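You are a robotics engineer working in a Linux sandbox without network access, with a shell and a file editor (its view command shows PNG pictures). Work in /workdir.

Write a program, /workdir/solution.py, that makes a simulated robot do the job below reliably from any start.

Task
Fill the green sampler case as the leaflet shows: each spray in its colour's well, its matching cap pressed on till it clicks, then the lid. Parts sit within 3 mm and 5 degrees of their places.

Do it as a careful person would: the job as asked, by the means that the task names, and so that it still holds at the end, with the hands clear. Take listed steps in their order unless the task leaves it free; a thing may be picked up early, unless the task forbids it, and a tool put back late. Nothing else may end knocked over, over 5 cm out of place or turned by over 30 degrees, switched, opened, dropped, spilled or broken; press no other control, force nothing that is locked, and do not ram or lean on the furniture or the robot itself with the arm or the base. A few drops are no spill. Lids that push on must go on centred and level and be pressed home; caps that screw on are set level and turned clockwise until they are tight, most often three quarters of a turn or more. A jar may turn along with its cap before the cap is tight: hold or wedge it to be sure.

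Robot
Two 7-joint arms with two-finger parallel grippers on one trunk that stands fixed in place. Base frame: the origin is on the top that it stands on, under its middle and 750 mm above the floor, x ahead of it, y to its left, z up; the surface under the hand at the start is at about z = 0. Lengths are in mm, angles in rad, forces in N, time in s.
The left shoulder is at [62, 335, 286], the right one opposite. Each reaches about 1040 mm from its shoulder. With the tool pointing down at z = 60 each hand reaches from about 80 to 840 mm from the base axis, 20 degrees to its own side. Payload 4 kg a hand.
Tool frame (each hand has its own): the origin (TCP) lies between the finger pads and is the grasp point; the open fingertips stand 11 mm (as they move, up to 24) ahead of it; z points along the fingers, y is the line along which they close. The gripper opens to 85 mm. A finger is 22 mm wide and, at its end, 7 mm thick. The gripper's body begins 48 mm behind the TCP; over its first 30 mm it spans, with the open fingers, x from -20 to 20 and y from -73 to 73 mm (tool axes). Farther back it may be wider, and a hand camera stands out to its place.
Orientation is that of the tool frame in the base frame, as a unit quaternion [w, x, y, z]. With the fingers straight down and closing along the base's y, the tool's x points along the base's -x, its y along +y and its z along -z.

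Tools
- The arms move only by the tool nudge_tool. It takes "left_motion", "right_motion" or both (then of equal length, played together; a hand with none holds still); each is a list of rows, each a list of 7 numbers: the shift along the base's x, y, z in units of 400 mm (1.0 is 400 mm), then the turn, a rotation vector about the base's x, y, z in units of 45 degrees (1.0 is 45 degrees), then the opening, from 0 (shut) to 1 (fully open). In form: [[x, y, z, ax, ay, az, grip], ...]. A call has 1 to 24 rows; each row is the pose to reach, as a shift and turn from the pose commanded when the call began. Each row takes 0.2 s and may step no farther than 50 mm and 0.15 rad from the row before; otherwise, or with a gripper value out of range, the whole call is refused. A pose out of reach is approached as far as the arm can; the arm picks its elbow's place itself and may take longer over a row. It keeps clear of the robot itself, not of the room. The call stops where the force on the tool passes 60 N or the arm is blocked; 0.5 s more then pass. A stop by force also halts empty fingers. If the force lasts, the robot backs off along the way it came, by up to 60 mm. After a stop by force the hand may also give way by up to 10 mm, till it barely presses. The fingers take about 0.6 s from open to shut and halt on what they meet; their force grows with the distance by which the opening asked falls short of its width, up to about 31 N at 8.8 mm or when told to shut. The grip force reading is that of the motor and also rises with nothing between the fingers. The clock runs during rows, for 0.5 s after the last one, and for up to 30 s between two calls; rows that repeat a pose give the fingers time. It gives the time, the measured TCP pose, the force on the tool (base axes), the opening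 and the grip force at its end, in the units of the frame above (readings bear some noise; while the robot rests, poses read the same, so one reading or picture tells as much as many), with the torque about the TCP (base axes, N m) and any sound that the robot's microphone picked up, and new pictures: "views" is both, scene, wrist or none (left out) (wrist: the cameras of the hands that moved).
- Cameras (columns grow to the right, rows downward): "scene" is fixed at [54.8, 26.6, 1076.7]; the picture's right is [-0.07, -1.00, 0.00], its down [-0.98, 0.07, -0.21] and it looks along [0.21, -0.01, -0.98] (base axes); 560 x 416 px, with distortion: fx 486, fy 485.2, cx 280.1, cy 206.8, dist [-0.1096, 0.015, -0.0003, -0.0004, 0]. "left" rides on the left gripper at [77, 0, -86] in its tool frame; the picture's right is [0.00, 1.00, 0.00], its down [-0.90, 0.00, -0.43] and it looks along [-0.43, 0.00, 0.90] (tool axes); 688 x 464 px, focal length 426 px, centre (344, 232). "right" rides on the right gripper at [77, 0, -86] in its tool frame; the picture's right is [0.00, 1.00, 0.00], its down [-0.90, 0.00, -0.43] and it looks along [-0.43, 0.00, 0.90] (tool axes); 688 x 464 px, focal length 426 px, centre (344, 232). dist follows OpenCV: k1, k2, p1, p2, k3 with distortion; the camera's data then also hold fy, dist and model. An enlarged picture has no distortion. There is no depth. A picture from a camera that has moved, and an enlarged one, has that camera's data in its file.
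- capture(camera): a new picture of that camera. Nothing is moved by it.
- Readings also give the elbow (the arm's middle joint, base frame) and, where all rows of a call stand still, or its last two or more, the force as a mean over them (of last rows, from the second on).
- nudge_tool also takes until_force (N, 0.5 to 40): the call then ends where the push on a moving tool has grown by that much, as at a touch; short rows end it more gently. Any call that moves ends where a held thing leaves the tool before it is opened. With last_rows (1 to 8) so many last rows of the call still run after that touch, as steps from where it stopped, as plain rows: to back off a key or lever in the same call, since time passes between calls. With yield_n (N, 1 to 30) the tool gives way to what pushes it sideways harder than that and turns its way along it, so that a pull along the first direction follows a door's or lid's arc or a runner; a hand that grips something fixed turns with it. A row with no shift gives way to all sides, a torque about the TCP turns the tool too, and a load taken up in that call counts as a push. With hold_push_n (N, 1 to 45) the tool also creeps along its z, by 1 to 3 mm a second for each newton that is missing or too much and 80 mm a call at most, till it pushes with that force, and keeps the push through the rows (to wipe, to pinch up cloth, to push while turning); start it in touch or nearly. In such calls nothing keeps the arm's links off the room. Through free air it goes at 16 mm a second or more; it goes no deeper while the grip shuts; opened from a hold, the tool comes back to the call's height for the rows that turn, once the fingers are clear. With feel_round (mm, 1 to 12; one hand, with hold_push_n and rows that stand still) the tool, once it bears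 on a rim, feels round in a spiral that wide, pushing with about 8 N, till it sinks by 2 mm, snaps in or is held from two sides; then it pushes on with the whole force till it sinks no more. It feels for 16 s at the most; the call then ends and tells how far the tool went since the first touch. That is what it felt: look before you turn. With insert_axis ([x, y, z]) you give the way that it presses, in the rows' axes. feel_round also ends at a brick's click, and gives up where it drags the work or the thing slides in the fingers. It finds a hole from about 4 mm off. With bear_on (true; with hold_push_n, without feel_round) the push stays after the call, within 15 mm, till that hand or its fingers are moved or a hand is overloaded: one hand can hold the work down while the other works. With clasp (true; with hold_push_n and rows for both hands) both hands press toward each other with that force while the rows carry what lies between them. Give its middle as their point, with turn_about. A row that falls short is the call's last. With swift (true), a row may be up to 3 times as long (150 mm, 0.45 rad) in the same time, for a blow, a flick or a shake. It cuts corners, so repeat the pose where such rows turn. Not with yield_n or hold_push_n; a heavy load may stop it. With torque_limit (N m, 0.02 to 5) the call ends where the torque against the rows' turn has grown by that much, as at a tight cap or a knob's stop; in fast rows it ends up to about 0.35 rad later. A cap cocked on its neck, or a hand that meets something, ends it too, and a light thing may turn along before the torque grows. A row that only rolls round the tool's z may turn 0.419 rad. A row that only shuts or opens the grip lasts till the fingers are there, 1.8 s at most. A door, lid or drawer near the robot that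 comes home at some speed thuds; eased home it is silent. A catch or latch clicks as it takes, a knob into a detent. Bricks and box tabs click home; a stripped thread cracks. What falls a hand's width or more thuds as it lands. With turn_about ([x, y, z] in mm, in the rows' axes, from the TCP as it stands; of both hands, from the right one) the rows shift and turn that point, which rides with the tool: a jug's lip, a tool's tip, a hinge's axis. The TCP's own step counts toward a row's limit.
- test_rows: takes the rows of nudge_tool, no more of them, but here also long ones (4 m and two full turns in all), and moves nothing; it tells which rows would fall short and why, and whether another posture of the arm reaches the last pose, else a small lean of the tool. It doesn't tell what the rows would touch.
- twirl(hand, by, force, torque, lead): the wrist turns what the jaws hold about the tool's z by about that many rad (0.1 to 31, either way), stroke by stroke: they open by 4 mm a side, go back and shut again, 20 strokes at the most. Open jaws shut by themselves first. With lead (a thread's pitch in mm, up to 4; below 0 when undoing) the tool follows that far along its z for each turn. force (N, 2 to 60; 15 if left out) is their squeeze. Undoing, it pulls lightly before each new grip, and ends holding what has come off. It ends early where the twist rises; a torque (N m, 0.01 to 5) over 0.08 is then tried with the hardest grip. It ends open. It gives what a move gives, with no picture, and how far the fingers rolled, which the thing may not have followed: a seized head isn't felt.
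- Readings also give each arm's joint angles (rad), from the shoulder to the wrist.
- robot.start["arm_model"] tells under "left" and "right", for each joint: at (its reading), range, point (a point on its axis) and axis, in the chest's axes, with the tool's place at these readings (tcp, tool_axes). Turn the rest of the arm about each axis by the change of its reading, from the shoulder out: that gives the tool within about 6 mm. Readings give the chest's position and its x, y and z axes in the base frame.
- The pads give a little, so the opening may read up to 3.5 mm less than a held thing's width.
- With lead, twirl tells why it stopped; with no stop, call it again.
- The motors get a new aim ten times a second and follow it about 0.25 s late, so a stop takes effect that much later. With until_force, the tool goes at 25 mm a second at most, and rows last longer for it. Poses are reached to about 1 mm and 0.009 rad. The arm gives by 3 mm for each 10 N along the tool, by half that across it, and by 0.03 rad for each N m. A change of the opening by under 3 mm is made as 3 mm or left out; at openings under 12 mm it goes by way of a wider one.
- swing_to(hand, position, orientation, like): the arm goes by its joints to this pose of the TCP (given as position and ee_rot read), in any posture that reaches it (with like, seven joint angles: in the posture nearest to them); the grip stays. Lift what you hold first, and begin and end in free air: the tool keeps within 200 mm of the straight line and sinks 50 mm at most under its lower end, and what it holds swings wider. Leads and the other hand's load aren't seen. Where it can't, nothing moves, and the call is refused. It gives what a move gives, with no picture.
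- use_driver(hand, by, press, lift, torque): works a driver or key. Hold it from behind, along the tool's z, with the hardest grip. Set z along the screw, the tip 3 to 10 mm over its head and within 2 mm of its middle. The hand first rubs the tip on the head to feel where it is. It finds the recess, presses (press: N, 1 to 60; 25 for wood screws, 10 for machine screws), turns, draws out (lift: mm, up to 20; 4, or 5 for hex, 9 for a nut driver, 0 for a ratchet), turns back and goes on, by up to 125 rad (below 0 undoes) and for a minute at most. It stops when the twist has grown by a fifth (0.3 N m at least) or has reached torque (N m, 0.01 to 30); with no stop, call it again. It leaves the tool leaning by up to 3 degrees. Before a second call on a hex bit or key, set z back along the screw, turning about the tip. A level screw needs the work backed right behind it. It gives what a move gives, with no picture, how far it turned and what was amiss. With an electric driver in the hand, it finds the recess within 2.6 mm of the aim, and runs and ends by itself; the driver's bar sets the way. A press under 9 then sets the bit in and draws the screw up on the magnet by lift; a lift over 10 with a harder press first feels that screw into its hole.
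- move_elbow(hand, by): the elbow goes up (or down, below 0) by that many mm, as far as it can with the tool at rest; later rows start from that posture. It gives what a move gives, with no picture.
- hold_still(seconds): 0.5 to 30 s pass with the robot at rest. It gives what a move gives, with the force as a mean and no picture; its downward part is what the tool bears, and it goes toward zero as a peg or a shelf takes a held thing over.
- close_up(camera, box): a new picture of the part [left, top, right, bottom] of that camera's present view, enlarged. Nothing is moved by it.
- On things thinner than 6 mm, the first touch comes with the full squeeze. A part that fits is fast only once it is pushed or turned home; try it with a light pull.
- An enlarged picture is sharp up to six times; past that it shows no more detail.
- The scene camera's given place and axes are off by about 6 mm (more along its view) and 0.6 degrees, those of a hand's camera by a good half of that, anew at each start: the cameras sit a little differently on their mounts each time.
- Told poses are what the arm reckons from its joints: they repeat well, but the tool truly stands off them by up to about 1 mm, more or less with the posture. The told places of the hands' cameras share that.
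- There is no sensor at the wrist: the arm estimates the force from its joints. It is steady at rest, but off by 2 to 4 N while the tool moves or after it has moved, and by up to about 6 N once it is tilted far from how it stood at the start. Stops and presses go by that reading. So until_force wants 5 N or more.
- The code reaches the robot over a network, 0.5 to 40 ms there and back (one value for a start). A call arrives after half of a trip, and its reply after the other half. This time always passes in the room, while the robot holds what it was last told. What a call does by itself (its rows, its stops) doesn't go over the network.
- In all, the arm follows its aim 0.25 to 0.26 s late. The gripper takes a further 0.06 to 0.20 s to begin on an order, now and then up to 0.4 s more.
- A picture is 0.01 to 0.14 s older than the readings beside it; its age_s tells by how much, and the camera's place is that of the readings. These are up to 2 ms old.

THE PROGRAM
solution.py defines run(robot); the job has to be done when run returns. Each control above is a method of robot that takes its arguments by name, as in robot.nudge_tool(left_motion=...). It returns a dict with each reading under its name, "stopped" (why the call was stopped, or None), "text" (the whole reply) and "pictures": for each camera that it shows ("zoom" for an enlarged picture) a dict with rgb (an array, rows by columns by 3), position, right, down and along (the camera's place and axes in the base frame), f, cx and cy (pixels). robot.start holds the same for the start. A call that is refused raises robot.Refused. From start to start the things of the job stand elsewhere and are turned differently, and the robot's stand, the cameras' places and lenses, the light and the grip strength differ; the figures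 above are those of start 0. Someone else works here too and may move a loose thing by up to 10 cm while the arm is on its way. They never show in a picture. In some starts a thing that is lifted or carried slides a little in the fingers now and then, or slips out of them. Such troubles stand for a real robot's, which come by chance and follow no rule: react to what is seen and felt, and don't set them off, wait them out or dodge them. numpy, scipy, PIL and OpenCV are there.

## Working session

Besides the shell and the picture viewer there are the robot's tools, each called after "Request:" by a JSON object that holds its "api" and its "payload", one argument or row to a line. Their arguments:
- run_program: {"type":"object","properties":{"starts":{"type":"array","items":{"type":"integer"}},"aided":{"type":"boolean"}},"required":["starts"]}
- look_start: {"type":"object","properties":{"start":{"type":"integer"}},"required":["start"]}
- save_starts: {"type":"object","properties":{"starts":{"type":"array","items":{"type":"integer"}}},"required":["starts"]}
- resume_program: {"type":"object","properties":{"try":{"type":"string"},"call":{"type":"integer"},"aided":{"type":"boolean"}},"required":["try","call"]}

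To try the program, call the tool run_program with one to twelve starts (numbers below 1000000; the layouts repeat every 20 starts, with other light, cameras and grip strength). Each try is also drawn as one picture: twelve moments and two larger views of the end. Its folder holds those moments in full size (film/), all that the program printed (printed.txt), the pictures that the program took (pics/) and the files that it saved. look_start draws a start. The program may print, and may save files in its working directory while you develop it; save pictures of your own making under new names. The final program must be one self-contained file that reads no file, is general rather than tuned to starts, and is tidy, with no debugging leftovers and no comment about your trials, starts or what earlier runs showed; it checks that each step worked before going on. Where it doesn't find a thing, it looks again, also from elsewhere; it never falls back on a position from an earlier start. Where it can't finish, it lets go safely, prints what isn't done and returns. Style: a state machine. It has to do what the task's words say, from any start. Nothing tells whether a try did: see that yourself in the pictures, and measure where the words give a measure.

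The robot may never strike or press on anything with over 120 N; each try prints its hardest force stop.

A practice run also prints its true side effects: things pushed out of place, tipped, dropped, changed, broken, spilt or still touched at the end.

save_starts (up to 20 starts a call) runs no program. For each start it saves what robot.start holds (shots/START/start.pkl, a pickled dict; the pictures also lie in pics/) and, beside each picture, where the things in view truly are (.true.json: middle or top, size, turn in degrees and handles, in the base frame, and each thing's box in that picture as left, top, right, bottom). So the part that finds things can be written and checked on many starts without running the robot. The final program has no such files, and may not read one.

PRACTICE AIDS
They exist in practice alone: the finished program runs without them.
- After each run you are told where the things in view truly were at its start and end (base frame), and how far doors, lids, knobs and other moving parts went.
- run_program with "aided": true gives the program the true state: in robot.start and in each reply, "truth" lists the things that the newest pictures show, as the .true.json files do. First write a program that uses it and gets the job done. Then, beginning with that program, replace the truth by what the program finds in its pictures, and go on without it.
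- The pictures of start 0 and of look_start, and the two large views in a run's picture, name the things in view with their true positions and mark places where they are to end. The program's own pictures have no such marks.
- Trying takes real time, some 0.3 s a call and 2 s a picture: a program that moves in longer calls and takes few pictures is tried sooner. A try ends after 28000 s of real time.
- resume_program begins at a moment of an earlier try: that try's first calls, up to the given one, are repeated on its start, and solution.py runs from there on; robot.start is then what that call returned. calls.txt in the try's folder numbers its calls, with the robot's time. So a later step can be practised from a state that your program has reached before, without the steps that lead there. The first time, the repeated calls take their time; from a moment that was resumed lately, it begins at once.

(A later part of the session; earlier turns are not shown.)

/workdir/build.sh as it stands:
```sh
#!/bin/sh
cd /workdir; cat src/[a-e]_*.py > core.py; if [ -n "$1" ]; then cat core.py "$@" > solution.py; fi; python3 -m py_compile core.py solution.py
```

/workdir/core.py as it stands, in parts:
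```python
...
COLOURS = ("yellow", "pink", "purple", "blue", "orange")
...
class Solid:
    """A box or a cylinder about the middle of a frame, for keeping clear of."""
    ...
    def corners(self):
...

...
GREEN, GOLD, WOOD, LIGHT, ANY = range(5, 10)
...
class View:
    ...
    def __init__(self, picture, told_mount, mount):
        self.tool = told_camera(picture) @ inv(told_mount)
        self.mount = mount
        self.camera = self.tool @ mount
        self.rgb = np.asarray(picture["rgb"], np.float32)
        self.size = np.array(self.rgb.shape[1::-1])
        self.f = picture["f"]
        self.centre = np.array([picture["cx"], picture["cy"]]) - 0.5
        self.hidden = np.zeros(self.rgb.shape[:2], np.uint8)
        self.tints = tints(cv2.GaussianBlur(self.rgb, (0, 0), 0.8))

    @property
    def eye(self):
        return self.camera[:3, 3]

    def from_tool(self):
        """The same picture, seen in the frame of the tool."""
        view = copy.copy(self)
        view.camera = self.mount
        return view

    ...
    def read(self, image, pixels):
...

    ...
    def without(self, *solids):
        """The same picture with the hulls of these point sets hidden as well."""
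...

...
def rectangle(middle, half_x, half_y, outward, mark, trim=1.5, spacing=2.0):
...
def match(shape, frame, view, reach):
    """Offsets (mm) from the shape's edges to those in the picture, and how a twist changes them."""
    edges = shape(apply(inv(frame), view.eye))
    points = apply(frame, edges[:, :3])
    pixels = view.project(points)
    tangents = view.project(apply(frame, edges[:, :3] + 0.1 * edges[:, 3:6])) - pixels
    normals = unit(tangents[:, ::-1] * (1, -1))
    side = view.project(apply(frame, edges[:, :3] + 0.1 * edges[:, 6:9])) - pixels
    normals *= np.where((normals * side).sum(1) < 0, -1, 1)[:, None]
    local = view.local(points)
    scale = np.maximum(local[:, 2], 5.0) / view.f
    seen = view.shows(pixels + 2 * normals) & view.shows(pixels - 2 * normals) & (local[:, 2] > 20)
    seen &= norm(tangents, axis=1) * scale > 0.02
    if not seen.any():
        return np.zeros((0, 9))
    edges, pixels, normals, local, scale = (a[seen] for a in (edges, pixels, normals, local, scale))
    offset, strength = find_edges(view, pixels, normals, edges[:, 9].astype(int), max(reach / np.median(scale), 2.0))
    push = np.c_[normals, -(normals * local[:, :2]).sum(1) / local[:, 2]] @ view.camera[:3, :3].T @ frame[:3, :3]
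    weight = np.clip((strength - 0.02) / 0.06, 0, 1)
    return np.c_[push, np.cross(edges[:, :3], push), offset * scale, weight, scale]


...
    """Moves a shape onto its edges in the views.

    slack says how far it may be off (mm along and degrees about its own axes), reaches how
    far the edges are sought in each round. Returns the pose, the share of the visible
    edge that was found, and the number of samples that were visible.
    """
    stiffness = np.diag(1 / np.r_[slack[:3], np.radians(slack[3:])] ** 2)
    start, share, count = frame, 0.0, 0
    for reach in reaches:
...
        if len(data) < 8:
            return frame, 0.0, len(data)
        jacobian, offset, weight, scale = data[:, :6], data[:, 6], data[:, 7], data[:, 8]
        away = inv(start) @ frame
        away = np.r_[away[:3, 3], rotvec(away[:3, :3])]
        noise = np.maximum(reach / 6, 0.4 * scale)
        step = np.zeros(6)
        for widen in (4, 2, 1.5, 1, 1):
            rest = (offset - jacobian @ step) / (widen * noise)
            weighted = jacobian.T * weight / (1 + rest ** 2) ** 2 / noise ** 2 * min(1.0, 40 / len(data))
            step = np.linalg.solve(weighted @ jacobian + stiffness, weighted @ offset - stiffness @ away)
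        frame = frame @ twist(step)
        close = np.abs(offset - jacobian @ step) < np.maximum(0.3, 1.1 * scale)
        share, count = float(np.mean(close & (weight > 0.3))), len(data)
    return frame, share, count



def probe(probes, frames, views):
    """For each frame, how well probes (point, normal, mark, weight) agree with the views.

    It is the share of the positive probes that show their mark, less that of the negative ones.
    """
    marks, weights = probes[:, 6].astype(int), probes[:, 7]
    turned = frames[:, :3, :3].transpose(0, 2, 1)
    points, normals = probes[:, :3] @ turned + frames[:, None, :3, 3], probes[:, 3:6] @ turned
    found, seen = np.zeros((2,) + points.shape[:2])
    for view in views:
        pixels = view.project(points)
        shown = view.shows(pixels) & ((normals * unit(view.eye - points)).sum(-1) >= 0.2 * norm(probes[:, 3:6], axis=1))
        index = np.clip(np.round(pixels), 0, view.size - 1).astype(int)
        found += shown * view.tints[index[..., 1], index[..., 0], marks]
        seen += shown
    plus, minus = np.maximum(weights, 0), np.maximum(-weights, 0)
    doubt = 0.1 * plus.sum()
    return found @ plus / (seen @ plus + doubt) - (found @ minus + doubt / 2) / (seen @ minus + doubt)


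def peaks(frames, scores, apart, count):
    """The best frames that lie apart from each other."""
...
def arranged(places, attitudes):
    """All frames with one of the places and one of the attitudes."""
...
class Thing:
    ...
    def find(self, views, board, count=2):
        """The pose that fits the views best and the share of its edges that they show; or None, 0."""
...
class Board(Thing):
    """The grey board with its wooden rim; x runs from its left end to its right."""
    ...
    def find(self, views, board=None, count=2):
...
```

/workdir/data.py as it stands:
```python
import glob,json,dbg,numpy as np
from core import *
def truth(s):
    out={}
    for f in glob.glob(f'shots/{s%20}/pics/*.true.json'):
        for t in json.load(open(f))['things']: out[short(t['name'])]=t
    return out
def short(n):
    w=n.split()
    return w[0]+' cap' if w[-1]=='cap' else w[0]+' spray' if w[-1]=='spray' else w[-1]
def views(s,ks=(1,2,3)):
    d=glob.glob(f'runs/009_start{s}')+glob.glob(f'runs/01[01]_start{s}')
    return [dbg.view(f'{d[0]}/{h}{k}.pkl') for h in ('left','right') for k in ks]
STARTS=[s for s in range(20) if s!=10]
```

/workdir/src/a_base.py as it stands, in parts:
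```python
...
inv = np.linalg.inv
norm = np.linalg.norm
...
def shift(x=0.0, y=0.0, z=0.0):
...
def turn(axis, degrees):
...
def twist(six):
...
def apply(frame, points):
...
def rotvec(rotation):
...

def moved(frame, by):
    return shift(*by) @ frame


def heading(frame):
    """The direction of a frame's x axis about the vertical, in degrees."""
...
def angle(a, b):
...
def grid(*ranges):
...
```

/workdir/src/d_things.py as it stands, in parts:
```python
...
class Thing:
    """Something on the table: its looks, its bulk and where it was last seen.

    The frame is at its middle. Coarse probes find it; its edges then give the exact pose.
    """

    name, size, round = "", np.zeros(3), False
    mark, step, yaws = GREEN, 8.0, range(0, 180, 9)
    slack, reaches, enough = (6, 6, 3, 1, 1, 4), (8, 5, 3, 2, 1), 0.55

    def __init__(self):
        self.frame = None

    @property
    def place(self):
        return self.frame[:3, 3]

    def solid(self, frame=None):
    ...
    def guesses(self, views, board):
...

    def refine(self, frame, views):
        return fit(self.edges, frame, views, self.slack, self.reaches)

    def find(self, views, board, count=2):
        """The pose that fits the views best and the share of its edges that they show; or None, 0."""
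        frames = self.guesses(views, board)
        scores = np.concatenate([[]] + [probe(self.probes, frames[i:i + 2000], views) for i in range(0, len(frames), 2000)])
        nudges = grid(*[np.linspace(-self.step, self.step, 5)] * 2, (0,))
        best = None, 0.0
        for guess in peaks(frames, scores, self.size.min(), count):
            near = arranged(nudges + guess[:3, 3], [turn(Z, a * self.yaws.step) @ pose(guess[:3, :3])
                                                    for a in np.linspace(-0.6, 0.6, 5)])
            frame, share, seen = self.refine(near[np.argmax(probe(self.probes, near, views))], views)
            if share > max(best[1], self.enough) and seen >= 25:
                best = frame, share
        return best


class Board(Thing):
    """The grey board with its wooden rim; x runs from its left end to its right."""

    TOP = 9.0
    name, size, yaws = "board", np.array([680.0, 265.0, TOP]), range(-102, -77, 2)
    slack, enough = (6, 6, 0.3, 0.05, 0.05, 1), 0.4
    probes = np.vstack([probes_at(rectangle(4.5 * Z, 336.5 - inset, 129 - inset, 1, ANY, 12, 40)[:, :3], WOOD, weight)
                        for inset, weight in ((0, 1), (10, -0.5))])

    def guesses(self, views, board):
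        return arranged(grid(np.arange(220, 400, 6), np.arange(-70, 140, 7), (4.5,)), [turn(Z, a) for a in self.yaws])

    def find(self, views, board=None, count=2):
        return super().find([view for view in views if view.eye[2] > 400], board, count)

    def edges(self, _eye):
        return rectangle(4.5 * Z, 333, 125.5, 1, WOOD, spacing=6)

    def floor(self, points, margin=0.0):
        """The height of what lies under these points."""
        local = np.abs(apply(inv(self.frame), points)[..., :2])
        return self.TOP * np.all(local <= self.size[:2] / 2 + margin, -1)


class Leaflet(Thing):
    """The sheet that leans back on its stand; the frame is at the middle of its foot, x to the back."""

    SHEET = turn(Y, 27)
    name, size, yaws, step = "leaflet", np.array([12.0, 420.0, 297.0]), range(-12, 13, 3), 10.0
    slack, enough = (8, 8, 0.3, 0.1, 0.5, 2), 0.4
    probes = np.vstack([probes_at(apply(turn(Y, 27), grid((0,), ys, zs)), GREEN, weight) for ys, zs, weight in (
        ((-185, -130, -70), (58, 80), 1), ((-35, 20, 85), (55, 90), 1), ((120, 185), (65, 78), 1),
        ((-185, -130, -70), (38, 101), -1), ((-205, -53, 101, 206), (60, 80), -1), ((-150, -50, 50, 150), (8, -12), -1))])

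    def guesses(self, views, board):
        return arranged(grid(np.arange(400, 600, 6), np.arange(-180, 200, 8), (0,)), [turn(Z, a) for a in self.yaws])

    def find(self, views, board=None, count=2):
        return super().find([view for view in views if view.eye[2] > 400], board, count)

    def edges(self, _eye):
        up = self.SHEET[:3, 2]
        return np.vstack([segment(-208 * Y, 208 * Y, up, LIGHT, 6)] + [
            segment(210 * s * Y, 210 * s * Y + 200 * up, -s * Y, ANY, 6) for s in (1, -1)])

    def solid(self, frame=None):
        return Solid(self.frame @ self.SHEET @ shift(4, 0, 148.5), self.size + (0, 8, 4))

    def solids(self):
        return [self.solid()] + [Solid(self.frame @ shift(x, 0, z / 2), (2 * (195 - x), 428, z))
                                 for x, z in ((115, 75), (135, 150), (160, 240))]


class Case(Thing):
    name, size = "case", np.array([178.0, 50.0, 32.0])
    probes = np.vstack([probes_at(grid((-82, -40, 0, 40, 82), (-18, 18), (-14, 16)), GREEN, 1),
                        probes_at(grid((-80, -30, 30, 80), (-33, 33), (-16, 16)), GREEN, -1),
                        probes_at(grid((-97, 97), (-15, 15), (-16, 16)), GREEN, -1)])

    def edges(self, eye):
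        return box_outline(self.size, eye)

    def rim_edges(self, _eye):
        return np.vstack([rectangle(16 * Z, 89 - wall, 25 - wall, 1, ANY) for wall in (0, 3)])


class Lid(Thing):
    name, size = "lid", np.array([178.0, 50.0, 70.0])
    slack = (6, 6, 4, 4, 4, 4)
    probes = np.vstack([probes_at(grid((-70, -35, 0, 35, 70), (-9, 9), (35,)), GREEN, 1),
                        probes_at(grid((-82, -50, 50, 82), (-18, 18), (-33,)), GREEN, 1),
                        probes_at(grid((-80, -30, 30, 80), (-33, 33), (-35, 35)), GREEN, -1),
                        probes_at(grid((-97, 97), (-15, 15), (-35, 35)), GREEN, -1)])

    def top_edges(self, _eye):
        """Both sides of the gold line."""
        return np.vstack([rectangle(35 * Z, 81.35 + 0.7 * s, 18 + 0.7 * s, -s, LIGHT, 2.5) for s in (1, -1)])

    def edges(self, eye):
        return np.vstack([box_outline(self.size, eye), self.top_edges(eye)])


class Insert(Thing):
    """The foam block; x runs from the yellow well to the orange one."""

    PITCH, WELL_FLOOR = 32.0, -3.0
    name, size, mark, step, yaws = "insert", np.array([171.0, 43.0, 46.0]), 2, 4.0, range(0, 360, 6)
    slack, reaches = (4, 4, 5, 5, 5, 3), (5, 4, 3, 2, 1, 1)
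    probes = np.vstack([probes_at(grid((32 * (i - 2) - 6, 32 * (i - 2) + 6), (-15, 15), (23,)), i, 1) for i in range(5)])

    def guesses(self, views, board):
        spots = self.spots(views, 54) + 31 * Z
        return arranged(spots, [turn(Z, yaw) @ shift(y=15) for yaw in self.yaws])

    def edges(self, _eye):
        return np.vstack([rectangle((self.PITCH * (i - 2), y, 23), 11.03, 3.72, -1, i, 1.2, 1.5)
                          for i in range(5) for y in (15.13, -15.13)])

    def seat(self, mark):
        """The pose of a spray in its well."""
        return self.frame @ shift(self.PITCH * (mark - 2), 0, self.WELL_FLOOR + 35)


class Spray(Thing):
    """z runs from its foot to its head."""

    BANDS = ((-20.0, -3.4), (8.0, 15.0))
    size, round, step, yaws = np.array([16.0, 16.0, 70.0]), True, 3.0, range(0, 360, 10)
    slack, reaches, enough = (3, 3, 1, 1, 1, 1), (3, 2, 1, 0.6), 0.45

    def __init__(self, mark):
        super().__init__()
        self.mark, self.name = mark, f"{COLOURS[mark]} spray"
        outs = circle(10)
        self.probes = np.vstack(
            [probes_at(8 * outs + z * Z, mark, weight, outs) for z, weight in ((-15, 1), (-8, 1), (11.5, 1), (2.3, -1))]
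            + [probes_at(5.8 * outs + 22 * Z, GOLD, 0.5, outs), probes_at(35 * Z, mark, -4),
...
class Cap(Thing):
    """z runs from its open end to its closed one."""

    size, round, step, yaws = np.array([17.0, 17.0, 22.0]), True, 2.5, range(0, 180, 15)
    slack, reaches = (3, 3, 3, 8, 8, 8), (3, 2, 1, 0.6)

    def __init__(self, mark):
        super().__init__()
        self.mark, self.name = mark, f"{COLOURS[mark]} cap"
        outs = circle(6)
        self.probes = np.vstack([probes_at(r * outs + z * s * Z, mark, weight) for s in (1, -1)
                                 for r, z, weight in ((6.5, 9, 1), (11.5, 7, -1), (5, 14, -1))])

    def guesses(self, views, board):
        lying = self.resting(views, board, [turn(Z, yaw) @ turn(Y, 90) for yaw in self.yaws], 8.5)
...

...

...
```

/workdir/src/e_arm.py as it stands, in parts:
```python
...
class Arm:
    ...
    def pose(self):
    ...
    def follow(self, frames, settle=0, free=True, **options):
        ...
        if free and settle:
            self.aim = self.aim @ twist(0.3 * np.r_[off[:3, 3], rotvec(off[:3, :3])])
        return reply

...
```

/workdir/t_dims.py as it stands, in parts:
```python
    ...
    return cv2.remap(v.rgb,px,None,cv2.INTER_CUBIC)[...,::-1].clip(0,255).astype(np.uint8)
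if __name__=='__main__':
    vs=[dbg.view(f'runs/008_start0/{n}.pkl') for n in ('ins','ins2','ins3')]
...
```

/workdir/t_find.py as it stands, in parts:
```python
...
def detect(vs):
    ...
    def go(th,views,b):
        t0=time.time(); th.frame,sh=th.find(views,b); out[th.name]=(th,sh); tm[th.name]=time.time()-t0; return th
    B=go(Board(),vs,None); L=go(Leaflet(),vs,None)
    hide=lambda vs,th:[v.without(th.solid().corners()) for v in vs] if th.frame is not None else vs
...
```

View /workdir/my/m.png

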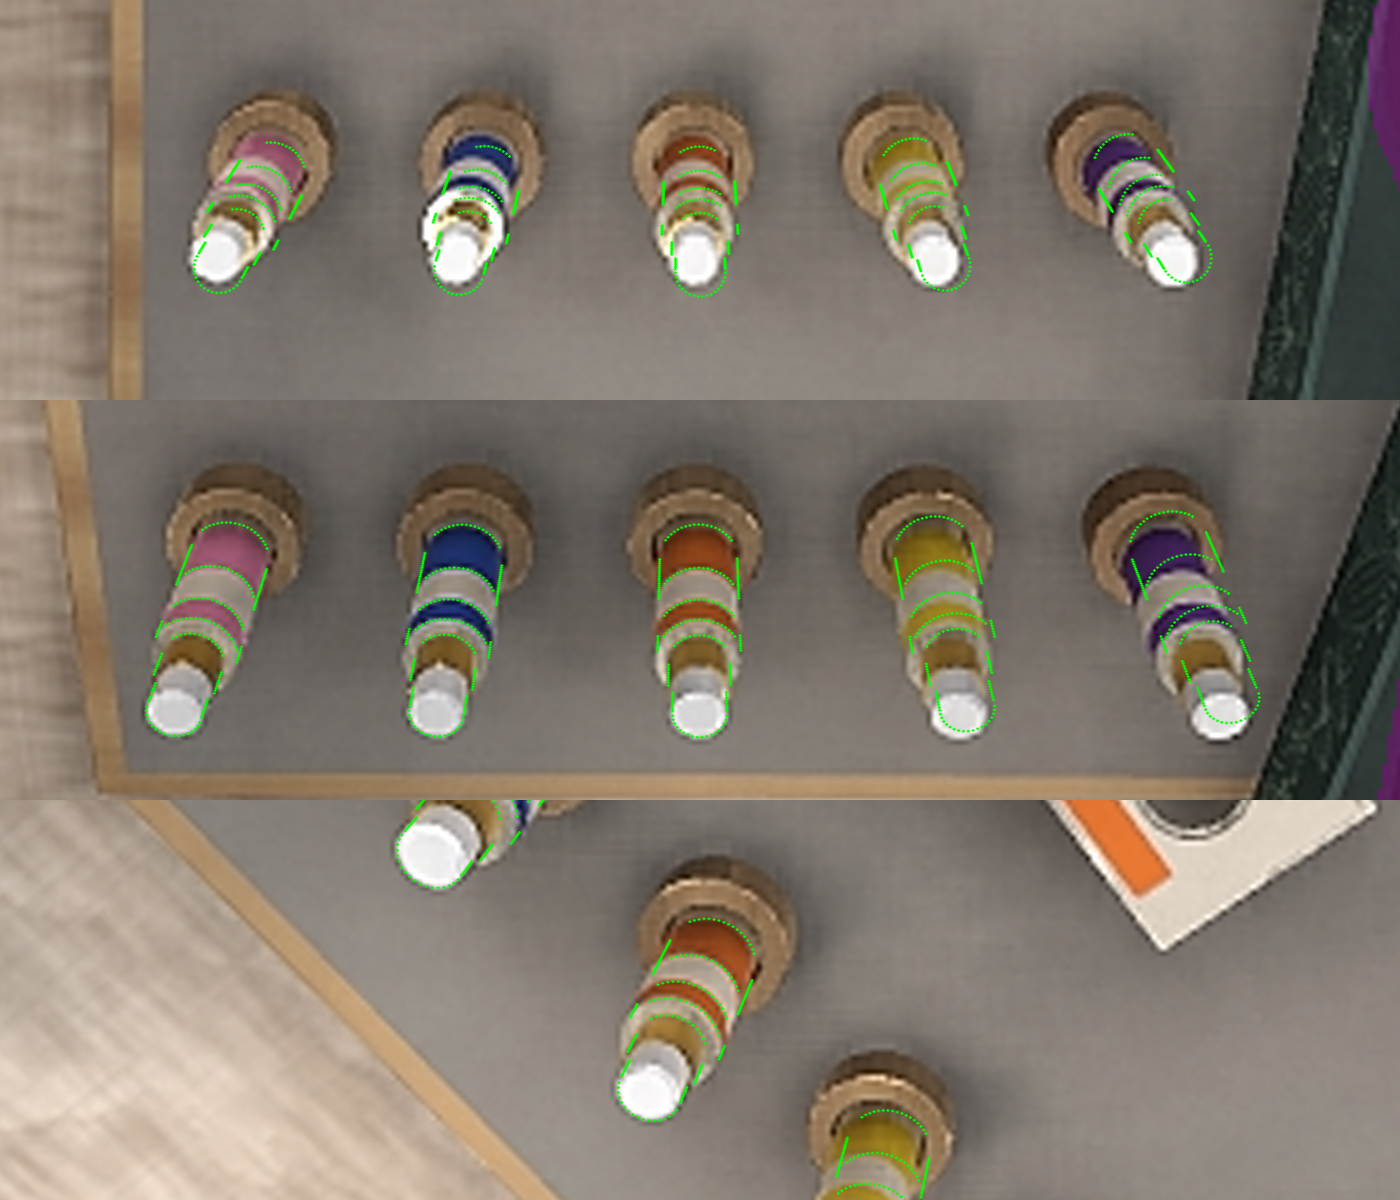

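```bash
cd /workdir && python3 - <<'E'
s=open('src/c_fit.py').read()
i=s.index('def fit(shape'); j=s.index('def probe(')
s=s[:i]+'''def settle(jacobian, data, reach, spread, away):
    """The robust least-squares step for matched edges, and the share of them that it explains."""
    offset, weight, scale = data[:, 6:9].T
    stiffness = np.diag(1 / np.asarray(spread) ** 2)
    noise = np.maximum(reach / 6, 0.4 * scale)
    step = np.zeros(len(spread))
    for widen in (4, 2, 1.5, 1, 1):
        rest = (offset - jacobian @ step) / (widen * noise)
        weighted = jacobian.T * weight / (1 + rest ** 2) ** 2 / noise ** 2 * min(1.0, 60 / len(data))
        step = np.linalg.solve(weighted @ jacobian + stiffness, weighted @ offset - stiffness @ away)
    close = np.abs(offset - jacobian @ step) < np.maximum(0.3, 1.2 * scale)
    return step, float(np.mean(close & (weight > 0.3)))


def fit(shape, frame, views, slack, reaches):
    """Moves a shape onto its edges in the views.

    slack says how far it may be off (mm along and degrees about its own axes), reaches how
    far the edges are sought in each round. Returns the pose, the share of the visible
    edge that was found, and the number of samples that were visible.
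    """
    start, share, count = frame, 0.0, 0
    for reach in reaches:
        data = np.vstack([match(shape, frame, view, reach) for view in views])
        if len(data) < 8:
            return frame, 0.0, len(data)
        step, share = settle(data[:, :6], data, reach, np.r_[slack[:3], np.radians(slack[3:])], untwist(inv(start) @ frame))
        frame, count = frame @ twist(step), len(data)
    return frame, share, count


'''+s[j:]
s=s.replace('''        self.mount = mount
        self.camera = self.tool @ mount
''','''        self.remount(mount)
''').replace('''    @property
    def eye(self):''','''    def remount(self, mount):
        self.mount, self.camera = mount, self.tool @ mount

    @property
    def eye(self):''')
open('src/c_fit.py','w').write(s)
s=open('src/a_base.py').read()
s=s.replace('''def moved(''','''def untwist(frame):
    return np.r_[frame[:3, 3], rotvec(frame[:3, :3])]


def adjoint(frame):
    """Turns a twist given in a frame into the same twist in its parent."""
    rotation = frame[:3, :3]
    return np.block([[rotation, np.cross(frame[:3, 3], rotation.T).T], [np.zeros((3, 3)), rotation]])


def moved(''')
open('src/a_base.py','w').write(s)
s=open('src/d_see.py').read()
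s+='''

def sharpen_mount(views, board):
    """A better camera place, from the fingers and the board's rim together."""
    first, frame = views[0].mount, board.frame
    bare = [view.from_tool() for view in views]
    spread = np.r_[3, 3, 3, np.radians((0.5, 0.5, 0.5)), 5, 5, 0.5, np.radians((0.03, 0.03, 1))]
    for reach in (4, 3, 2, 1.5, 1, 1):
        data, jacobian = [], []
        for view, close in zip(views, bare):
            close.camera, close.hidden = view.mount, np.zeros_like(view.hidden)
            fingers, wood = match(finger_edges, np.eye(4), close, 0.6), match(board.edges, frame, view, reach)
            data += [fingers, wood]
            jacobian += [np.c_[-fingers[:, :6], np.zeros((len(fingers), 6))],
                         np.c_[-wood[:, :6] @ adjoint(inv(frame) @ view.tool), wood[:, :6]]]
        away = np.r_[untwist(views[0].mount @ inv(first)), untwist(inv(board.frame) @ frame)]
        step, _ = settle(np.vstack(jacobian), np.vstack(data), reach, spread, away)
        mount, frame = twist(step[:6]) @ views[0].mount, frame @ twist(step[6:])
        for view in views:
            view.remount(mount)
    return views[0].mount
'''
open('src/d_see.py','w').write(s)
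E
./build.sh; cat > t_cal.py <<'E'
from data import *
np.set_printoptions(precision=2,suppress=True,linewidth=170)
for s in STARTS:
    vs=views(s); B=Board(); B.frame,sh=B.find(vs); line=f'{s:2d} '
    for part in (vs[:3],vs[3:]):
        m0=part[0].mount; a=fit(B.edges,B.frame,part,B.slack,(3,2,1))[1]
        m=sharpen_mount(part,B); d=untwist(inv(m0)@m); F,b,_=fit(B.edges,B.frame,part,B.slack,(3,2,1))
        r=np.vstack([match(B.edges,F,v,1.5) for v in part]); r=r[r[:,7]>.5]
        line+=f' | {d[:3]} {np.degrees(d[3:])} {a:.2f}->{b:.2f} med {np.median(r[:,6]):.2f} abs {np.median(np.abs(r[:,6])):.2f} z {F[2,3]-4.5:.2f}'
    print(line)
E
python3 t_cal.py
```

```text
 0  | [-0.15 -0.29  0.06] [-0.18  0.06 -0.04] 0.52->0.65 med -0.56 abs 0.56 z -0.45 | [ 0.02 -0.56  0.11] [-0.34 -0.02 -0.01] 0.55->0.79 med -0.33 abs 0.45 z -0.62
 1  | [ 0.15 -0.62  0.12] [-0.38 -0.08 -0.  ] 0.49->0.81 med -0.33 abs 0.47 z -0.41 | [ 0.01 -0.45  0.08] [-0.27  0.    0.02] 0.78->0.82 med -0.31 abs 0.34 z -0.41
 2  | [ 0.26 -0.41  0.06] [-0.25 -0.11  0.06] 0.58->0.58 med -0.06 abs 0.18 z -0.10 | [ 0.3  -0.33  0.08] [-0.2  -0.12  0.05] 0.66->0.79 med -0.61 abs 0.65 z -0.55
 3  | [-0.15 -0.81  0.22] [-0.49  0.04 -0.08] 0.48->0.71 med -0.20 abs 0.26 z -0.29 | [ 0.2  -0.35  0.08] [-0.22 -0.08  0.04] 0.53->0.82 med -0.50 abs 0.52 z -0.40
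 4  | [ 0.14 -0.83  0.13] [-0.55 -0.08 -0.01] 0.51->0.74 med -0.29 abs 0.33 z -0.49 | [-0.2  -0.85  0.19] [-0.53  0.11  0.02] 0.52->0.70 med -0.34 abs 0.39 z -0.32
 5  | [-0.66 -0.2   0.03] [-0.12  0.27 -0.13] 0.50->0.62 med -0.06 abs 0.47 z 0.01 | [-0.24 -0.72  0.17] [-0.44  0.13  0.03] 0.55->0.80 med -0.25 abs 0.33 z -0.20
 6  | [ 0.24 -0.77  0.22] [-0.51 -0.12  0.02] 0.53->0.64 med -0.31 abs 0.40 z -0.30 | [-0.35 -0.57  0.1 ] [-0.39  0.15 -0.07] 0.43->0.69 med -0.34 abs 0.42 z -0.35
 7  | [ 0.43 -0.68  0.13] [-0.46 -0.22  0.03] 0.60->0.81 med -0.44 abs 0.47 z -0.74 | [ 0.07 -0.45  0.11] [-0.27 -0.02  0.02] 0.49->0.85 med -0.41 abs 0.45 z -0.61
 8  | [ 0.35 -0.71  0.15] [-0.46 -0.16  0.04] 0.60->0.89 med -0.19 abs 0.23 z -0.51 | [-0.41 -0.81  0.22] [-0.54  0.17 -0.08] 0.60->0.89 med -0.27 abs 0.32 z -0.48
 9  | [-0.36 -0.86 -0.37] [-0.64 -0.01 -0.41] 0.40->0.70 med -0.27 abs 0.30 z -0.54 | [ 0.06 -0.34  0.09] [-0.22 -0.04 -0.02] 0.55->0.61 med -0.25 abs 0.47 z -0.22
11  | [-0.04 -0.63  0.16] [-0.4   0.04  0.03] 0.73->0.87 med -0.10 abs 0.18 z -0.39 | [-0.51 -0.66  0.15] [-0.43  0.23 -0.09] 0.64->0.88 med -0.17 abs 0.20 z -0.65
12  | [-0.21 -0.39  0.11] [-0.25  0.09 -0.03] 0.47->0.55 med -0.24 abs 0.30 z -0.24 | [ 0.25 -0.64  0.18] [-0.42 -0.11  0.04] 0.47->0.75 med -0.63 abs 0.71 z -0.52
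13  | [ 0.05 -0.96  0.17] [-0.63 -0.06 -0.06] 0.55->0.80 med -0.41 abs 0.43 z -0.63 | [ 0.38 -0.46  0.11] [-0.28 -0.16  0.06] 0.48->0.74 med -0.44 abs 0.50 z -0.52
14  | [-0.09 -0.69  0.16] [-0.42  0.03 -0.03] 0.47->0.60 med -0.36 abs 0.45 z -0.29 | [ 0.22 -0.33  0.08] [-0.21 -0.1   0.03] 0.58->0.77 med -0.34 abs 0.43 z -0.37
15  | [ 0.38 -0.83  0.18] [-0.5  -0.19 -0.  ] 0.57->0.86 med -0.22 abs 0.27 z -0.42 | [ 0.52 -0.6   0.12] [-0.4  -0.22  0.09] 0.56->0.77 med -0.24 abs 0.34 z -0.23
16  | [-0.16 -0.16  0.03] [-0.1   0.07 -0.01] 0.50->0.49 med -0.03 abs 0.14 z -0.10 | [-0.04 -0.22  0.07] [-0.14  0.01 -0.02] 0.59->0.59 med -0.02 abs 0.11 z -0.00
17  | [ 0.25 -0.59  0.13] [-0.39 -0.13 -0.  ] 0.47->0.50 med -0.81 abs 0.82 z -0.22 | [-0.06 -0.51  0.12] [-0.29  0.01 -0.04] 0.49->0.60 med -0.21 abs 0.26 z -0.29
18  | [-0.03 -0.08  0.02] [-0.05  0.01 -0.02] 0.54->0.54 med -0.05 abs 0.14 z 0.03 | [ 0.09 -0.55  0.14] [-0.36 -0.04  0.02] 0.57->0.64 med -0.32 abs 0.36 z -0.28
19  | [ 0.34 -0.81  0.15] [-0.55 -0.17  0.02] 0.51->0.87 med -0.29 abs 0.30 z -0.54 | [-0.07 -0.69  0.15] [-0.44  0.06  0.05] 0.54->0.85 med -0.42 abs 0.44 z -0.53
```

```bash
cd /workdir && cat > t_cal2.py <<'E'
from data import *
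np.set_printoptions(precision=2,suppress=True,linewidth=170)
D=[]
for s in STARTS[::2]:
    vs=views(s); B=Board(); B.frame,sh=B.find(vs); D.append((vs,B,[vs[0].mount,vs[3].mount]))
for a,b in ((333,125.5),(333,125),(333,124.5),(333,124),(333,123.5),(332,124.5)):
    Board.edges=lambda self,e:rectangle(4.5*Z,a,b,1,WOOD,spacing=6)
    R=[]
    for vs,B,ms in D:
        for part,m0 in zip((vs[:3],vs[3:]),ms):
            for v in part: v.remount(m0)
            m=sharpen_mount(part,B); d=untwist(inv(m0)@m); F,sh,_=fit(B.edges,B.frame,part,B.slack,(3,2,1))
            r=np.vstack([match(B.edges,F,v,1.5) for v in part]); r=r[r[:,7]>.5]
            R.append([*d[:3],*np.degrees(d[3:]),sh,np.median(r[:,6]),np.median(np.abs(r[:,6]))])
        F,sh,_=fit(B.edges,B.frame,vs,B.slack,(3,2,1)); R[-1].append(sh); R[-2].append(sh)
    print(a,b,np.mean(R,0),np.std(R,0)[3:6])
E
python3 t_cal2.py
```

```text
333 125.5 [ 0.07 -0.64  0.14 -0.41 -0.04  0.    0.76 -0.33  0.38  0.67] [0.12 0.13 0.05]
333 125 [-0.   -0.4   0.07 -0.25 -0.   -0.01  0.9  -0.19  0.24  0.82] [0.07 0.11 0.04]
333 124.5 [-0.02 -0.2   0.04 -0.13  0.01 -0.01  0.9  -0.03  0.14  0.83] [0.08 0.1  0.04]
333 124 [-0.1  -0.05  0.04 -0.03  0.04 -0.02  0.89  0.14  0.2   0.8 ] [0.08 0.09 0.04]
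333 123.5 [-0.18  0.11  0.13  0.12  0.07 -0.04  0.82  0.34  0.38  0.66] [0.1  0.16 0.08]
332 124.5 [-0.02 -0.2   0.04 -0.13  0.01 -0.01  0.91 -0.03  0.14  0.89] [0.07 0.1  0.04]
```

```bash
cd /workdir && sed -i 's/rectangle(4.5 \* Z, 333, 125.5, 1, WOOD/rectangle(4.5 * Z, 332, 124.5, 1, WOOD/; s/336.5 - inset, 129 - inset/336 - inset, 128.5 - inset/' src/d_things.py && ./build.sh && python3 - <<'E'
s=open('t_find.py').read()
s=s.replace("B=go(Board(),vs,None); L","B=go(Board(),vs,None); sharpen_mount(vs[:3],B); sharpen_mount(vs[3:],B); B.frame=B.refine(B.frame,vs)[0]; L").replace("sh<.7","sh<(.55 if 'spray' in k else .7)")
open('t_find.py','w').write(s)
E
python3 t_find.py 0 1 2 3 4 5 6 7 8 9 > my/a.txt & cd /workdir; sleep 3; python3 t_find.py 11 12 13 14 15 16 17 18 19 > my/b.txt; wait; cat my/a.txt my/b.txt | grep -v '^{' | cut -c1-400
```

```text
0 8s | leaflet [ 1.6  1.6 -0. ] 0.0 sh1.00 | pink spray MISSING | blue spray [ 101.5 -583.2  -31.5] 0.0 sh0.46 | orange spray [-0.3  0.5  0.5] 0.0 sh0.53 | blue cap MISSING
1 8s | blue spray MISSING | pink cap [-1.3 -0.1 -2.3] 2.9 sh0.96
2 7s | case [-0.4  1.5 -2. ] 0.1 sh0.77 | yellow spray MISSING | pink spray MISSING | blue spray MISSING | orange spray MISSING | purple cap [-1.   1.1 -2.6] 0.4 sh0.88 | blue cap [-0.7  1.  -1.9] 1.4 sh0.89
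3 7s | blue spray MISSING
4 7s | pink spray [-0.6 -0.6 -0.5] 0.0 sh0.55 | blue spray MISSING | orange spray MISSING
5 7s | insert [ 0.7 -1.7  6.6] -0.2 sh0.82 | yellow spray MISSING | purple spray [ 0.3 -0.7 -0.3] 0.0 sh0.51 | blue spray MISSING | orange spray MISSING | yellow cap [ 1.  -0.6  1.9] 0.0 sh0.87 | pink cap [ 1.6 -1.   1.2] 5.4 sh0.70
6 7s | yellow spray MISSING | pink spray [-0.4 -0.8 -0.5] 0.0 sh0.49 | purple spray MISSING | blue spray MISSING | orange spray [ 0.6 -0.8 -0.3] 0.0 sh0.53 | purple cap [ 0.4 -0.2 -2.5] 0.6 sh0.94
7 6s | yellow spray [ 0.4  0.1 -0.3] 0.0 sh0.51 | pink spray [ 0.3  0.  -0. ] 0.0 sh0.54 | blue spray MISSING | orange spray MISSING
8 7s | blue spray MISSING | purple cap [ 0.6 -0.9 -0.1] -11.1 sh0.87
9 7s | yellow spray MISSING | pink spray MISSING | blue spray MISSING | orange spray MISSING | purple cap [-0.7 -1.1 -4.8] 2.9 sh1.00 | blue cap [-1.1 -1.2 -3. ] 4.9 sh0.97
11 8s | blue spray MISSING | purple cap [-1.1  1.   0. ] -6.6 sh0.71 | blue cap [ 0.1 -0.1 -3.3] 4.7 sh0.98
12 6s | case [-3.9 -0.5 -1.1] -0.2 sh0.57 | yellow spray MISSING | pink spray MISSING | purple spray MISSING | blue spray MISSING | orange spray MISSING | pink cap [ 0.4 -0.4 -0.9] 5.3 sh0.90 | orange cap [ 1.1  0.  -0.3] 6.0 sh0.91
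13 7s | yellow spray [ 0.8 -0.3  0.3] 0.0 sh0.51 | pink spray MISSING | purple spray [ 0.4 -0.1  0.3] 0.0 sh0.55 | blue spray MISSING | orange spray [ 0.1 -0.1  0.6] 0.0 sh0.48
14 7s | lid [ 0.3 -8.4 -1.4] -0.2 sh0.76 | case [ 0.8 -0.2 -3.7] 0.2 sh0.78 | yellow spray [1.4 1.5 0.3] 0.0 sh0.53 | blue spray MISSING | orange spray MISSING | orange cap [-1.5  0.7 -2.3] 4.0 sh0.95
15 7s | yellow spray [-0.3 -0.6  0.2] 0.0 sh0.52 | pink spray [-0.5 -0.8  0.2] 0.0 sh0.51 | purple spray MISSING | blue spray MISSING | orange spray MISSING | pink cap [-2.5 -0.4 -1.2] 10.7 sh0.94 | orange cap [-5.5 -1.1 -4. ] -81.4 sh0.58
16 7s | yellow spray MISSING | pink spray [-0.1 -0.6 -0.1] 0.0 sh0.45 | purple spray MISSING | blue spray MISSING | orange spray [-0.3 -0.7 -0. ] 0.0 sh0.52 | yellow cap [-0.3 -1.   0.9] 6.9 sh0.91 | blue cap [ 1.2  1.1 -0.2] 9.1 sh0.79 | orange cap [ 0.8 -1.4 -2.9] 4.8 sh1.00
17 7s | lid [-14.2   3.6  -0.4] 0.5 sh0.73 | yellow spray [-1.1  0.2 -0.8] 0.0 sh0.47 | pink spray [-1.2 -0.2  0. ] 0.0 sh0.53 | purple spray [-1.9 -0.2 -0.7] 0.0 sh0.54 | blue spray MISSING | orange spray MISSING | pink cap [-0.7 -2.5 -3.8] 9.3 sh0.97 | purple cap [-1.4 -0.2 -2. ] 0.5 sh1.00 | blue cap [-1.5 -1.2 -2.6] 3.2 sh1.00
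18 6s | yellow spray MISSING | pink spray [-1.8  0.9  0.1] 0.0 sh0.54 | purple spray MISSING | blue spray MISSING | orange spray MISSING | yellow cap [-1.4 -0.3 -3.1] 6.3 sh0.89 | pink cap [-1.1  0.2 -1.9] 1.2 sh0.96 | blue cap [-1.2  0.2 -1.2] 5.2 sh0.92 | orange cap [-1.5  0.9 -1.5] 4.0 sh0.98
19 7s | yellow spray MISSING | pink spray [ 0.1 -0.5 -0.6] 0.0 sh0.52 | purple spray MISSING | blue spray [ 0.1 -0.6 -0.4] 0.0 sh0.48
```

```bash
cd /workdir && python3 - <<'E'
s=open('src/c_fit.py').read()
s=s.replace(''' @ view.camera[:3, :3].T @ frame[:3, :3]
''',''' @ view.camera[:3, :3].T
''').replace("np.cross(edges[:, :3], push)","np.cross(edges[:, :3] @ frame[:3, :3].T, push)")
s=s.replace("and how a twist changes them.","and how a nudge of it changes them.")
s=s.replace("(mm along and degrees about its own axes)","(mm along and degrees about the views' axes)")
s=s.replace("untwist(inv(start) @ frame))\n        frame, count = frame @ twist(step), len(data)","difference(start, frame))\n        frame, count = nudged(frame, step), len(data)")
open('src/c_fit.py','w').write(s)
s=open('src/a_base.py').read()
s=s.replace('''def adjoint(''','''def nudged(frame, six):
    """A frame shifted along and turned about its parent's axes, the turn being about its own origin."""
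    return pose(Rotation.from_rotvec(six[3:]).as_matrix() @ frame[:3, :3], frame[:3, 3] + six[:3])


def difference(start, end):
    """The nudge that leads from one frame to another."""
    return np.r_[end[:3, 3] - start[:3, 3], rotvec(end[:3, :3] @ start[:3, :3].T)]


def adjoint(''')
open('src/a_base.py','w').write(s)
s=open('src/d_see.py').read()
s=s.replace("adjoint(inv(frame) @ view.tool)","adjoint(moved(view.tool, -frame[:3, 3]))").replace("untwist(inv(board.frame) @ frame)","difference(board.frame, frame)").replace("frame @ twist(step[6:])","nudged(frame, step[6:])")
open('src/d_see.py','w').write(s)
s=open('src/d_things.py').read()
i=s.index('    def refine(self'); j=s.index('class Board(')
s=s[:i]+'''    def refine(self, frame, views):
        """The pose near this one that suits the views best, and how well it does."""
        first = fit(self.edges, frame, views, self.slack, self.reaches)
        again = [fit(self.edges, first[0] @ shift(*by), views, self.slack, self.reaches[2:]) for by in self.restarts]
        frame, share, seen = max([first] + again, key=lambda result: result[1])
        return frame, (share + probe(self.probes, frame[None], views)[0]) * (seen >= 25)

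    def find(self, views, board, count=2):
        """The pose that suits the views best and how well it does; or None and 0."""
        frames = self.guesses(views, board)
        scores = np.concatenate([[]] + [probe(self.probes, frames[i:i + 2000], views) for i in range(0, len(frames), 2000)])
        nudges = grid(*[np.linspace(-self.step, self.step, 5)] * 2, (0,))
        best = None, 0.0
        for guess in peaks(frames, scores, self.size.min(), count):
            near = arranged(nudges + guess[:3, 3], [turn(Z, a * self.yaws.step) @ pose(guess[:3, :3])
                                                    for a in np.linspace(-0.6, 0.6, 5)])
            frame, merit = self.refine(near[np.argmax(probe(self.probes, near, views))], views)
            if merit > max(best[1], self.enough):
                best = frame, merit
        return best


'''+s[j:]
s=s.replace("    slack, reaches, enough = (6, 6, 3, 1, 1, 4), (8, 5, 3, 2, 1), 0.55\n","    slack, reaches, restarts, enough = (6, 6, 1, 1, 1, 4), (8, 5, 3, 2, 1), (), 0.0\n")
s=s.replace("slack, enough = (6, 6, 0.3, 0.05, 0.05, 1), 0.4","slack, enough = (6, 6, 0.3, 0.05, 0.05, 1), 0.0").replace("slack, enough = (8, 8, 0.3, 0.1, 0.5, 2), 0.4","slack, enough = (8, 8, 0.3, 0.1, 0.5, 2), 0.0")
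s=s.replace('''    name, size = "case", np.array([178.0, 50.0, 32.0])
''','''    name, size = "case", np.array([178.0, 50.0, 32.0])
    restarts = ((4, 0), (-4, 0), (0, 3), (0, -3))
''').replace("    slack = (6, 6, 4, 4, 4, 4)\n","    slack, restarts = (6, 6, 2, 4, 4, 4), ((7.5, 0), (-7.5, 0), (15, 0), (-15, 0), (0, 7), (0, -7))\n")
s=s.replace("slack, reaches = (4, 4, 5, 5, 5, 3), (5, 4, 3, 2, 1, 1)","slack, reaches = (4, 4, 2, 5, 5, 3), (5, 4, 3, 2, 1, 1)")
s=s.replace("slack, reaches, enough = (3, 3, 1, 1, 1, 1), (3, 2, 1, 0.6), 0.45","slack, reaches, enough = (3, 3, 0.5, 0.5, 0.5, 4), (2, 1.5, 1, 0.6), 0.0")
s=s.replace("slack, reaches = (3, 3, 3, 8, 8, 8), (3, 2, 1, 0.6)","slack, reaches = (3, 3, 0.3, 0.3, 0.3, 10), (3, 2, 1.5, 1, 0.6)")
open('src/d_things.py','w').write(s)
s=open('src/e_arm.py').read()
s=s.replace("np.r_[off[:3, 3], rotvec(off[:3, :3])]","untwist(off)"); open('src/e_arm.py','w').write(s)
E
./build.sh; cat > t_find.py <<'E'
from data import *
import sys,time,collections,pickle
np.set_printoptions(precision=1,suppress=True,linewidth=170)
def detect(vs,false=True):
    out={}
    hide=lambda vs,th:[v.without(th.solid().corners()) for v in vs] if th.frame is not None else vs
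    def go(th,views,b):
        th.frame,sh=th.find(views,b); f=0
        if false and th.frame is not None and b is not None:
            big=Solid(th.frame,th.size+6,th.round).corners(); f=th.find([v.without(big) for v in views],b)[1]
        out[th.name]=(th,sh,f); return th
    B=go(Board(),vs,None); sharpen_mount(vs[:3],B); sharpen_mount(vs[3:],B); B.frame=B.refine(B.frame,vs)[0]; L=go(Leaflet(),vs,None)
    vs=hide(vs,L)
    for th in [Lid(),Case(),Insert()]: vs=hide(vs,go(th,vs,B))
    for i in range(5): go(Spray(i),vs,B)
    for i in range(5): go(Cap(i),hide(vs,out[COLOURS[i]+' spray'][0]),B)
    return out
if __name__=='__main__':
  S=collections.defaultdict(list)
  for s in [int(a) for a in sys.argv[1:]] or STARTS:
    vs=views(s,(1,2,3)); t=truth(s); out=detect(vs); line=f'{s}'
    pickle.dump({k:o[0].frame for k,o in out.items()},open(f'my/found{s}.pkl','wb'))
    for k,(th,sh,f) in out.items():
        if th.frame is None: line+=f' | {k} MISSING'; continue
        S[k.split()[-1]].append((sh,f))
        if k not in t: continue
        c=np.array(t[k]['centre'],float); p=th.place
        if k=='leaflet': p=apply(th.frame,(96,0,133))
        if k=='board': p=p+6.5*Z
        e=norm(p-c); dy=0
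        if not th.round: dy=(heading(th.frame)-t[k]['yaw']-90*(k=='leaflet')+90)%180-90
        else: dy=abs(90-angle(th.frame[:3,2],Z))-abs(90-t[k]['tilt'])
        if e>2.5 or abs(dy)>(5 if th.round else 1): line+=f' | {k} {p-c} {dy:.1f} sh{sh:.2f}'
    print(line,flush=True)
  for k,a in S.items(): a=np.array(a); print(k,'true',np.percentile(a[:,0],[0,10,50]).round(2).tolist(),'false',np.percentile(a[:,1],[50,90,100]).round(2).tolist())
E
cat > tf.sh <<'E'
export OMP_NUM_THREADS=1 OPENBLAS_NUM_THREADS=1
python3 t_find.py 0 1 2 3 4 5 6 7 8 9 > my/a.txt &  python3 t_find.py 11 12 13 14 15 16 17 18 19 > my/b.txt; wait; cat my/a.txt my/b.txt | cut -c1-300
E
sh tf.sh
```

```text
0 | pink spray [ -50.1 -642.4  -27. ] -90.0 sh0.66 | blue spray [ 103.  -580.9  -26.9] -90.0 sh0.80 | pink cap [ 43.4 636.4  -0.5] 0.0 sh0.64
1 | blue spray [  63.8 -591.   -36. ] -90.0 sh0.60 | blue cap [-3.7  2.7  3. ] 89.9 sh0.80
2 | yellow spray [  14.7 -464.1  -27. ] -90.0 sh0.59 | pink spray [  99.3 -424.   -26.8] -90.0 sh0.78 | blue spray [ -51.4 -444.2  -27.2] -90.0 sh0.67 | orange spray [   3.8 -557.4  -36. ] -90.0 sh0.66 | pink cap [-90.9 422.9  -0.5] 0.0 sh0.52 | blue cap [ 44.7 433.1   2. ] 90.0 sh0.13
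3 | blue spray [ -81.3 -628.7  -36.1] -90.0 sh0.83
4 | blue spray [  47.3 -588.1  -27. ] -90.0 sh0.70 | orange spray [   1.  -574.5  -36.1] -90.0 sh0.75 | blue cap [-37.6 586.   -0.5] 0.0 sh0.28 | orange cap [  8.5 572.5   8.5] 0.0 sh0.44
5 | lid [ 0.7 -1.9 -5.4] 0.3 sh1.51 | insert [-2.  -2.1  2.2] 0.7 sh1.26 | blue spray [  76.6 -443.3  -27. ] -90.0 sh0.61 | blue cap [5.  2.3 0.5] 0.0 sh1.59
6 | yellow spray [ -95.  -273.1  -36.2] -90.0 sh0.71 | purple spray [ 190.8 -420.4  -26.9] -90.0 sh0.58 | blue spray [   7.8 -530.1  -27. ] -90.0 sh0.60 | yellow cap [ 90.1 284.7  12. ] 90.0 sh0.36 | purple cap [-2.6 -7.2 -9.5] 0.0 sh1.16 | blue cap [  5.2 518.2   2. ] 90.0 sh0.22
7 | blue spray [ -84.1 -556.5  -27.2] -90.0 sh0.69 | blue cap [ 69.5 559.6   2. ] 90.0 sh0.28
8 | blue spray [ -45.  -534.2  -26.7] -90.0 sh0.73 | blue cap [ 39.4 520.2   2. ] 90.0 sh0.42
9 | yellow spray [  77.9 -329.1  -27. ] -90.0 sh0.61 | pink spray [ -83.8 -607.7  -36. ] -89.9 sh0.54 | blue spray [ -52.3 -615.2  -36. ] -90.0 sh0.60 | orange spray [ -78.6 -434.3  -27.3] -90.0 sh0.71 | yellow cap [  4.  -12.2   0.5] 0.0 sh0.13 | pink cap [ 93.4 606.8   8.5] 0.0 sh0.68 | blue cap [
board true [1.25, 1.3, 1.46] false [0.0, 0.0, 0.0]
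leaflet true [1.46, 1.64, 1.78] false [0.0, 0.0, 0.0]
lid true [1.5, 1.51, 1.64] false [0.63, 0.73, 0.96]
case true [1.33, 1.38, 1.57] false [0.2, 0.36, 0.66]
insert true [1.22, 1.25, 1.39] false [0.0, 0.0, 0.0]
spray true [0.54, 0.6, 1.06] false [0.64, 1.03, 1.17]
cap true [0.13, 0.33, 1.45] false [0.08, 0.36, 0.79]
11 | blue spray [  92.3 -596.8  -36. ] -90.0 sh0.60 | blue cap [-96.1 611.4  11. ] 90.0 sh0.30
12 | yellow spray [ 45.1 -32.9 -27.1] -90.0 sh0.76 | pink spray [ -43.1 -689.   -35.8] -90.0 sh0.67 | purple spray [  80.8 -437.6  -27. ] -90.0 sh0.74 | blue spray [ 212.3 -583.9  -36. ] -90.0 sh0.52 | orange spray [-111.9 -524.4  -35.7] -89.9 sh0.68 | yellow cap [-32.2  40.2   2. ] 90.0 sh0.34 | pi
13 | pink spray [  37.9 -653.8  -35.9] -90.0 sh0.68 | blue spray [  77.5 -455.7  -27. ] -90.0 sh0.74 | blue cap [-87.6 445.7   2. ] 90.0 sh0.17
14 | blue spray [ -74.  -518.7  -35.9] -90.0 sh0.58 | orange spray [  29.2 -427.5  -27. ] -90.0 sh0.62 | blue cap [-7.5  2.7  0.5] 0.0 sh0.65 | orange cap [-261.8  725.    -9.5] 0.0 sh0.64
15 | purple spray [  42.5 -249.2  -26.7] -90.0 sh0.65 | blue spray [ -56.2 -416.2  -27. ] -90.0 sh0.56 | orange spray [ -92.  -515.3  -36. ] -90.0 sh0.59 | purple cap [-30.2 249.4   2. ] 90.0 sh0.48 | blue cap [ 5.  -4.  -0.5] 0.0 sh0.45 | orange cap [105.4 512.7   9. ] -0.0 sh0.49
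16 | yellow spray [68.8  0.1  0. ] -0.1 sh0.56 | purple spray [  16.9 -236.3  -27. ] -90.0 sh0.67 | blue spray [ -31.5 -619.8  -35.9] -90.0 sh0.64 | purple cap [-28.2 243.7   2. ] 90.0 sh0.43 | blue cap [ 31.7 605.7  11. ] 90.0 sh0.18
17 | blue spray [  31.4 -616.1  -36. ] -90.0 sh0.67 | orange spray [  49.8 -478.6  -27. ] -90.0 sh0.55 | blue cap [-21.4 619.    8.5] 0.0 sh0.30 | orange cap [-52.3 461.7   2. ] 90.0 sh0.37
18 | yellow spray [  26.8 -490.3  -27. ] -90.0 sh0.66 | purple spray [ -45.4 -393.9  -27.1] -90.0 sh0.69 | blue spray [ -80.  -386.8  -36. ] -90.0 sh0.61 | yellow cap [-4.8 -1.2 -0.5] 0.0 sh1.04 | purple cap [ 44.1 380.7   2. ] 90.0 sh0.41 | blue cap [-4.4 -5.7 -0.6] 0.0 sh0.69
19 | yellow spray [ -58.7 -410.9  -27. ] -90.0 sh0.59 | purple spray [ -58.2 -310.1  -27. ] -90.0 sh0.62 | yellow cap [ 49. 419.   2.] 90.0 sh0.33 | purple cap [ 52.4 321.2   2. ] 90.0 sh0.42
board true [1.18, 1.29, 1.39] false [0.0, 0.0, 0.0]
leaflet true [1.63, 1.66, 1.72] false [0.0, 0.0, 0.0]
lid true [1.46, 1.52, 1.6] false [0.59, 0.91, 0.92]
case true [1.37, 1.38, 1.54] false [0.22, 0.44, 0.9]
insert true [1.13, 1.23, 1.35] false [0.0, 0.0, 0.0]
spray true [0.52, 0.58, 0.76] false [0.74, 1.02, 1.1]
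cap true [0.17, 0.31, 1.21] false [0.12, 0.44, 0.98]
```

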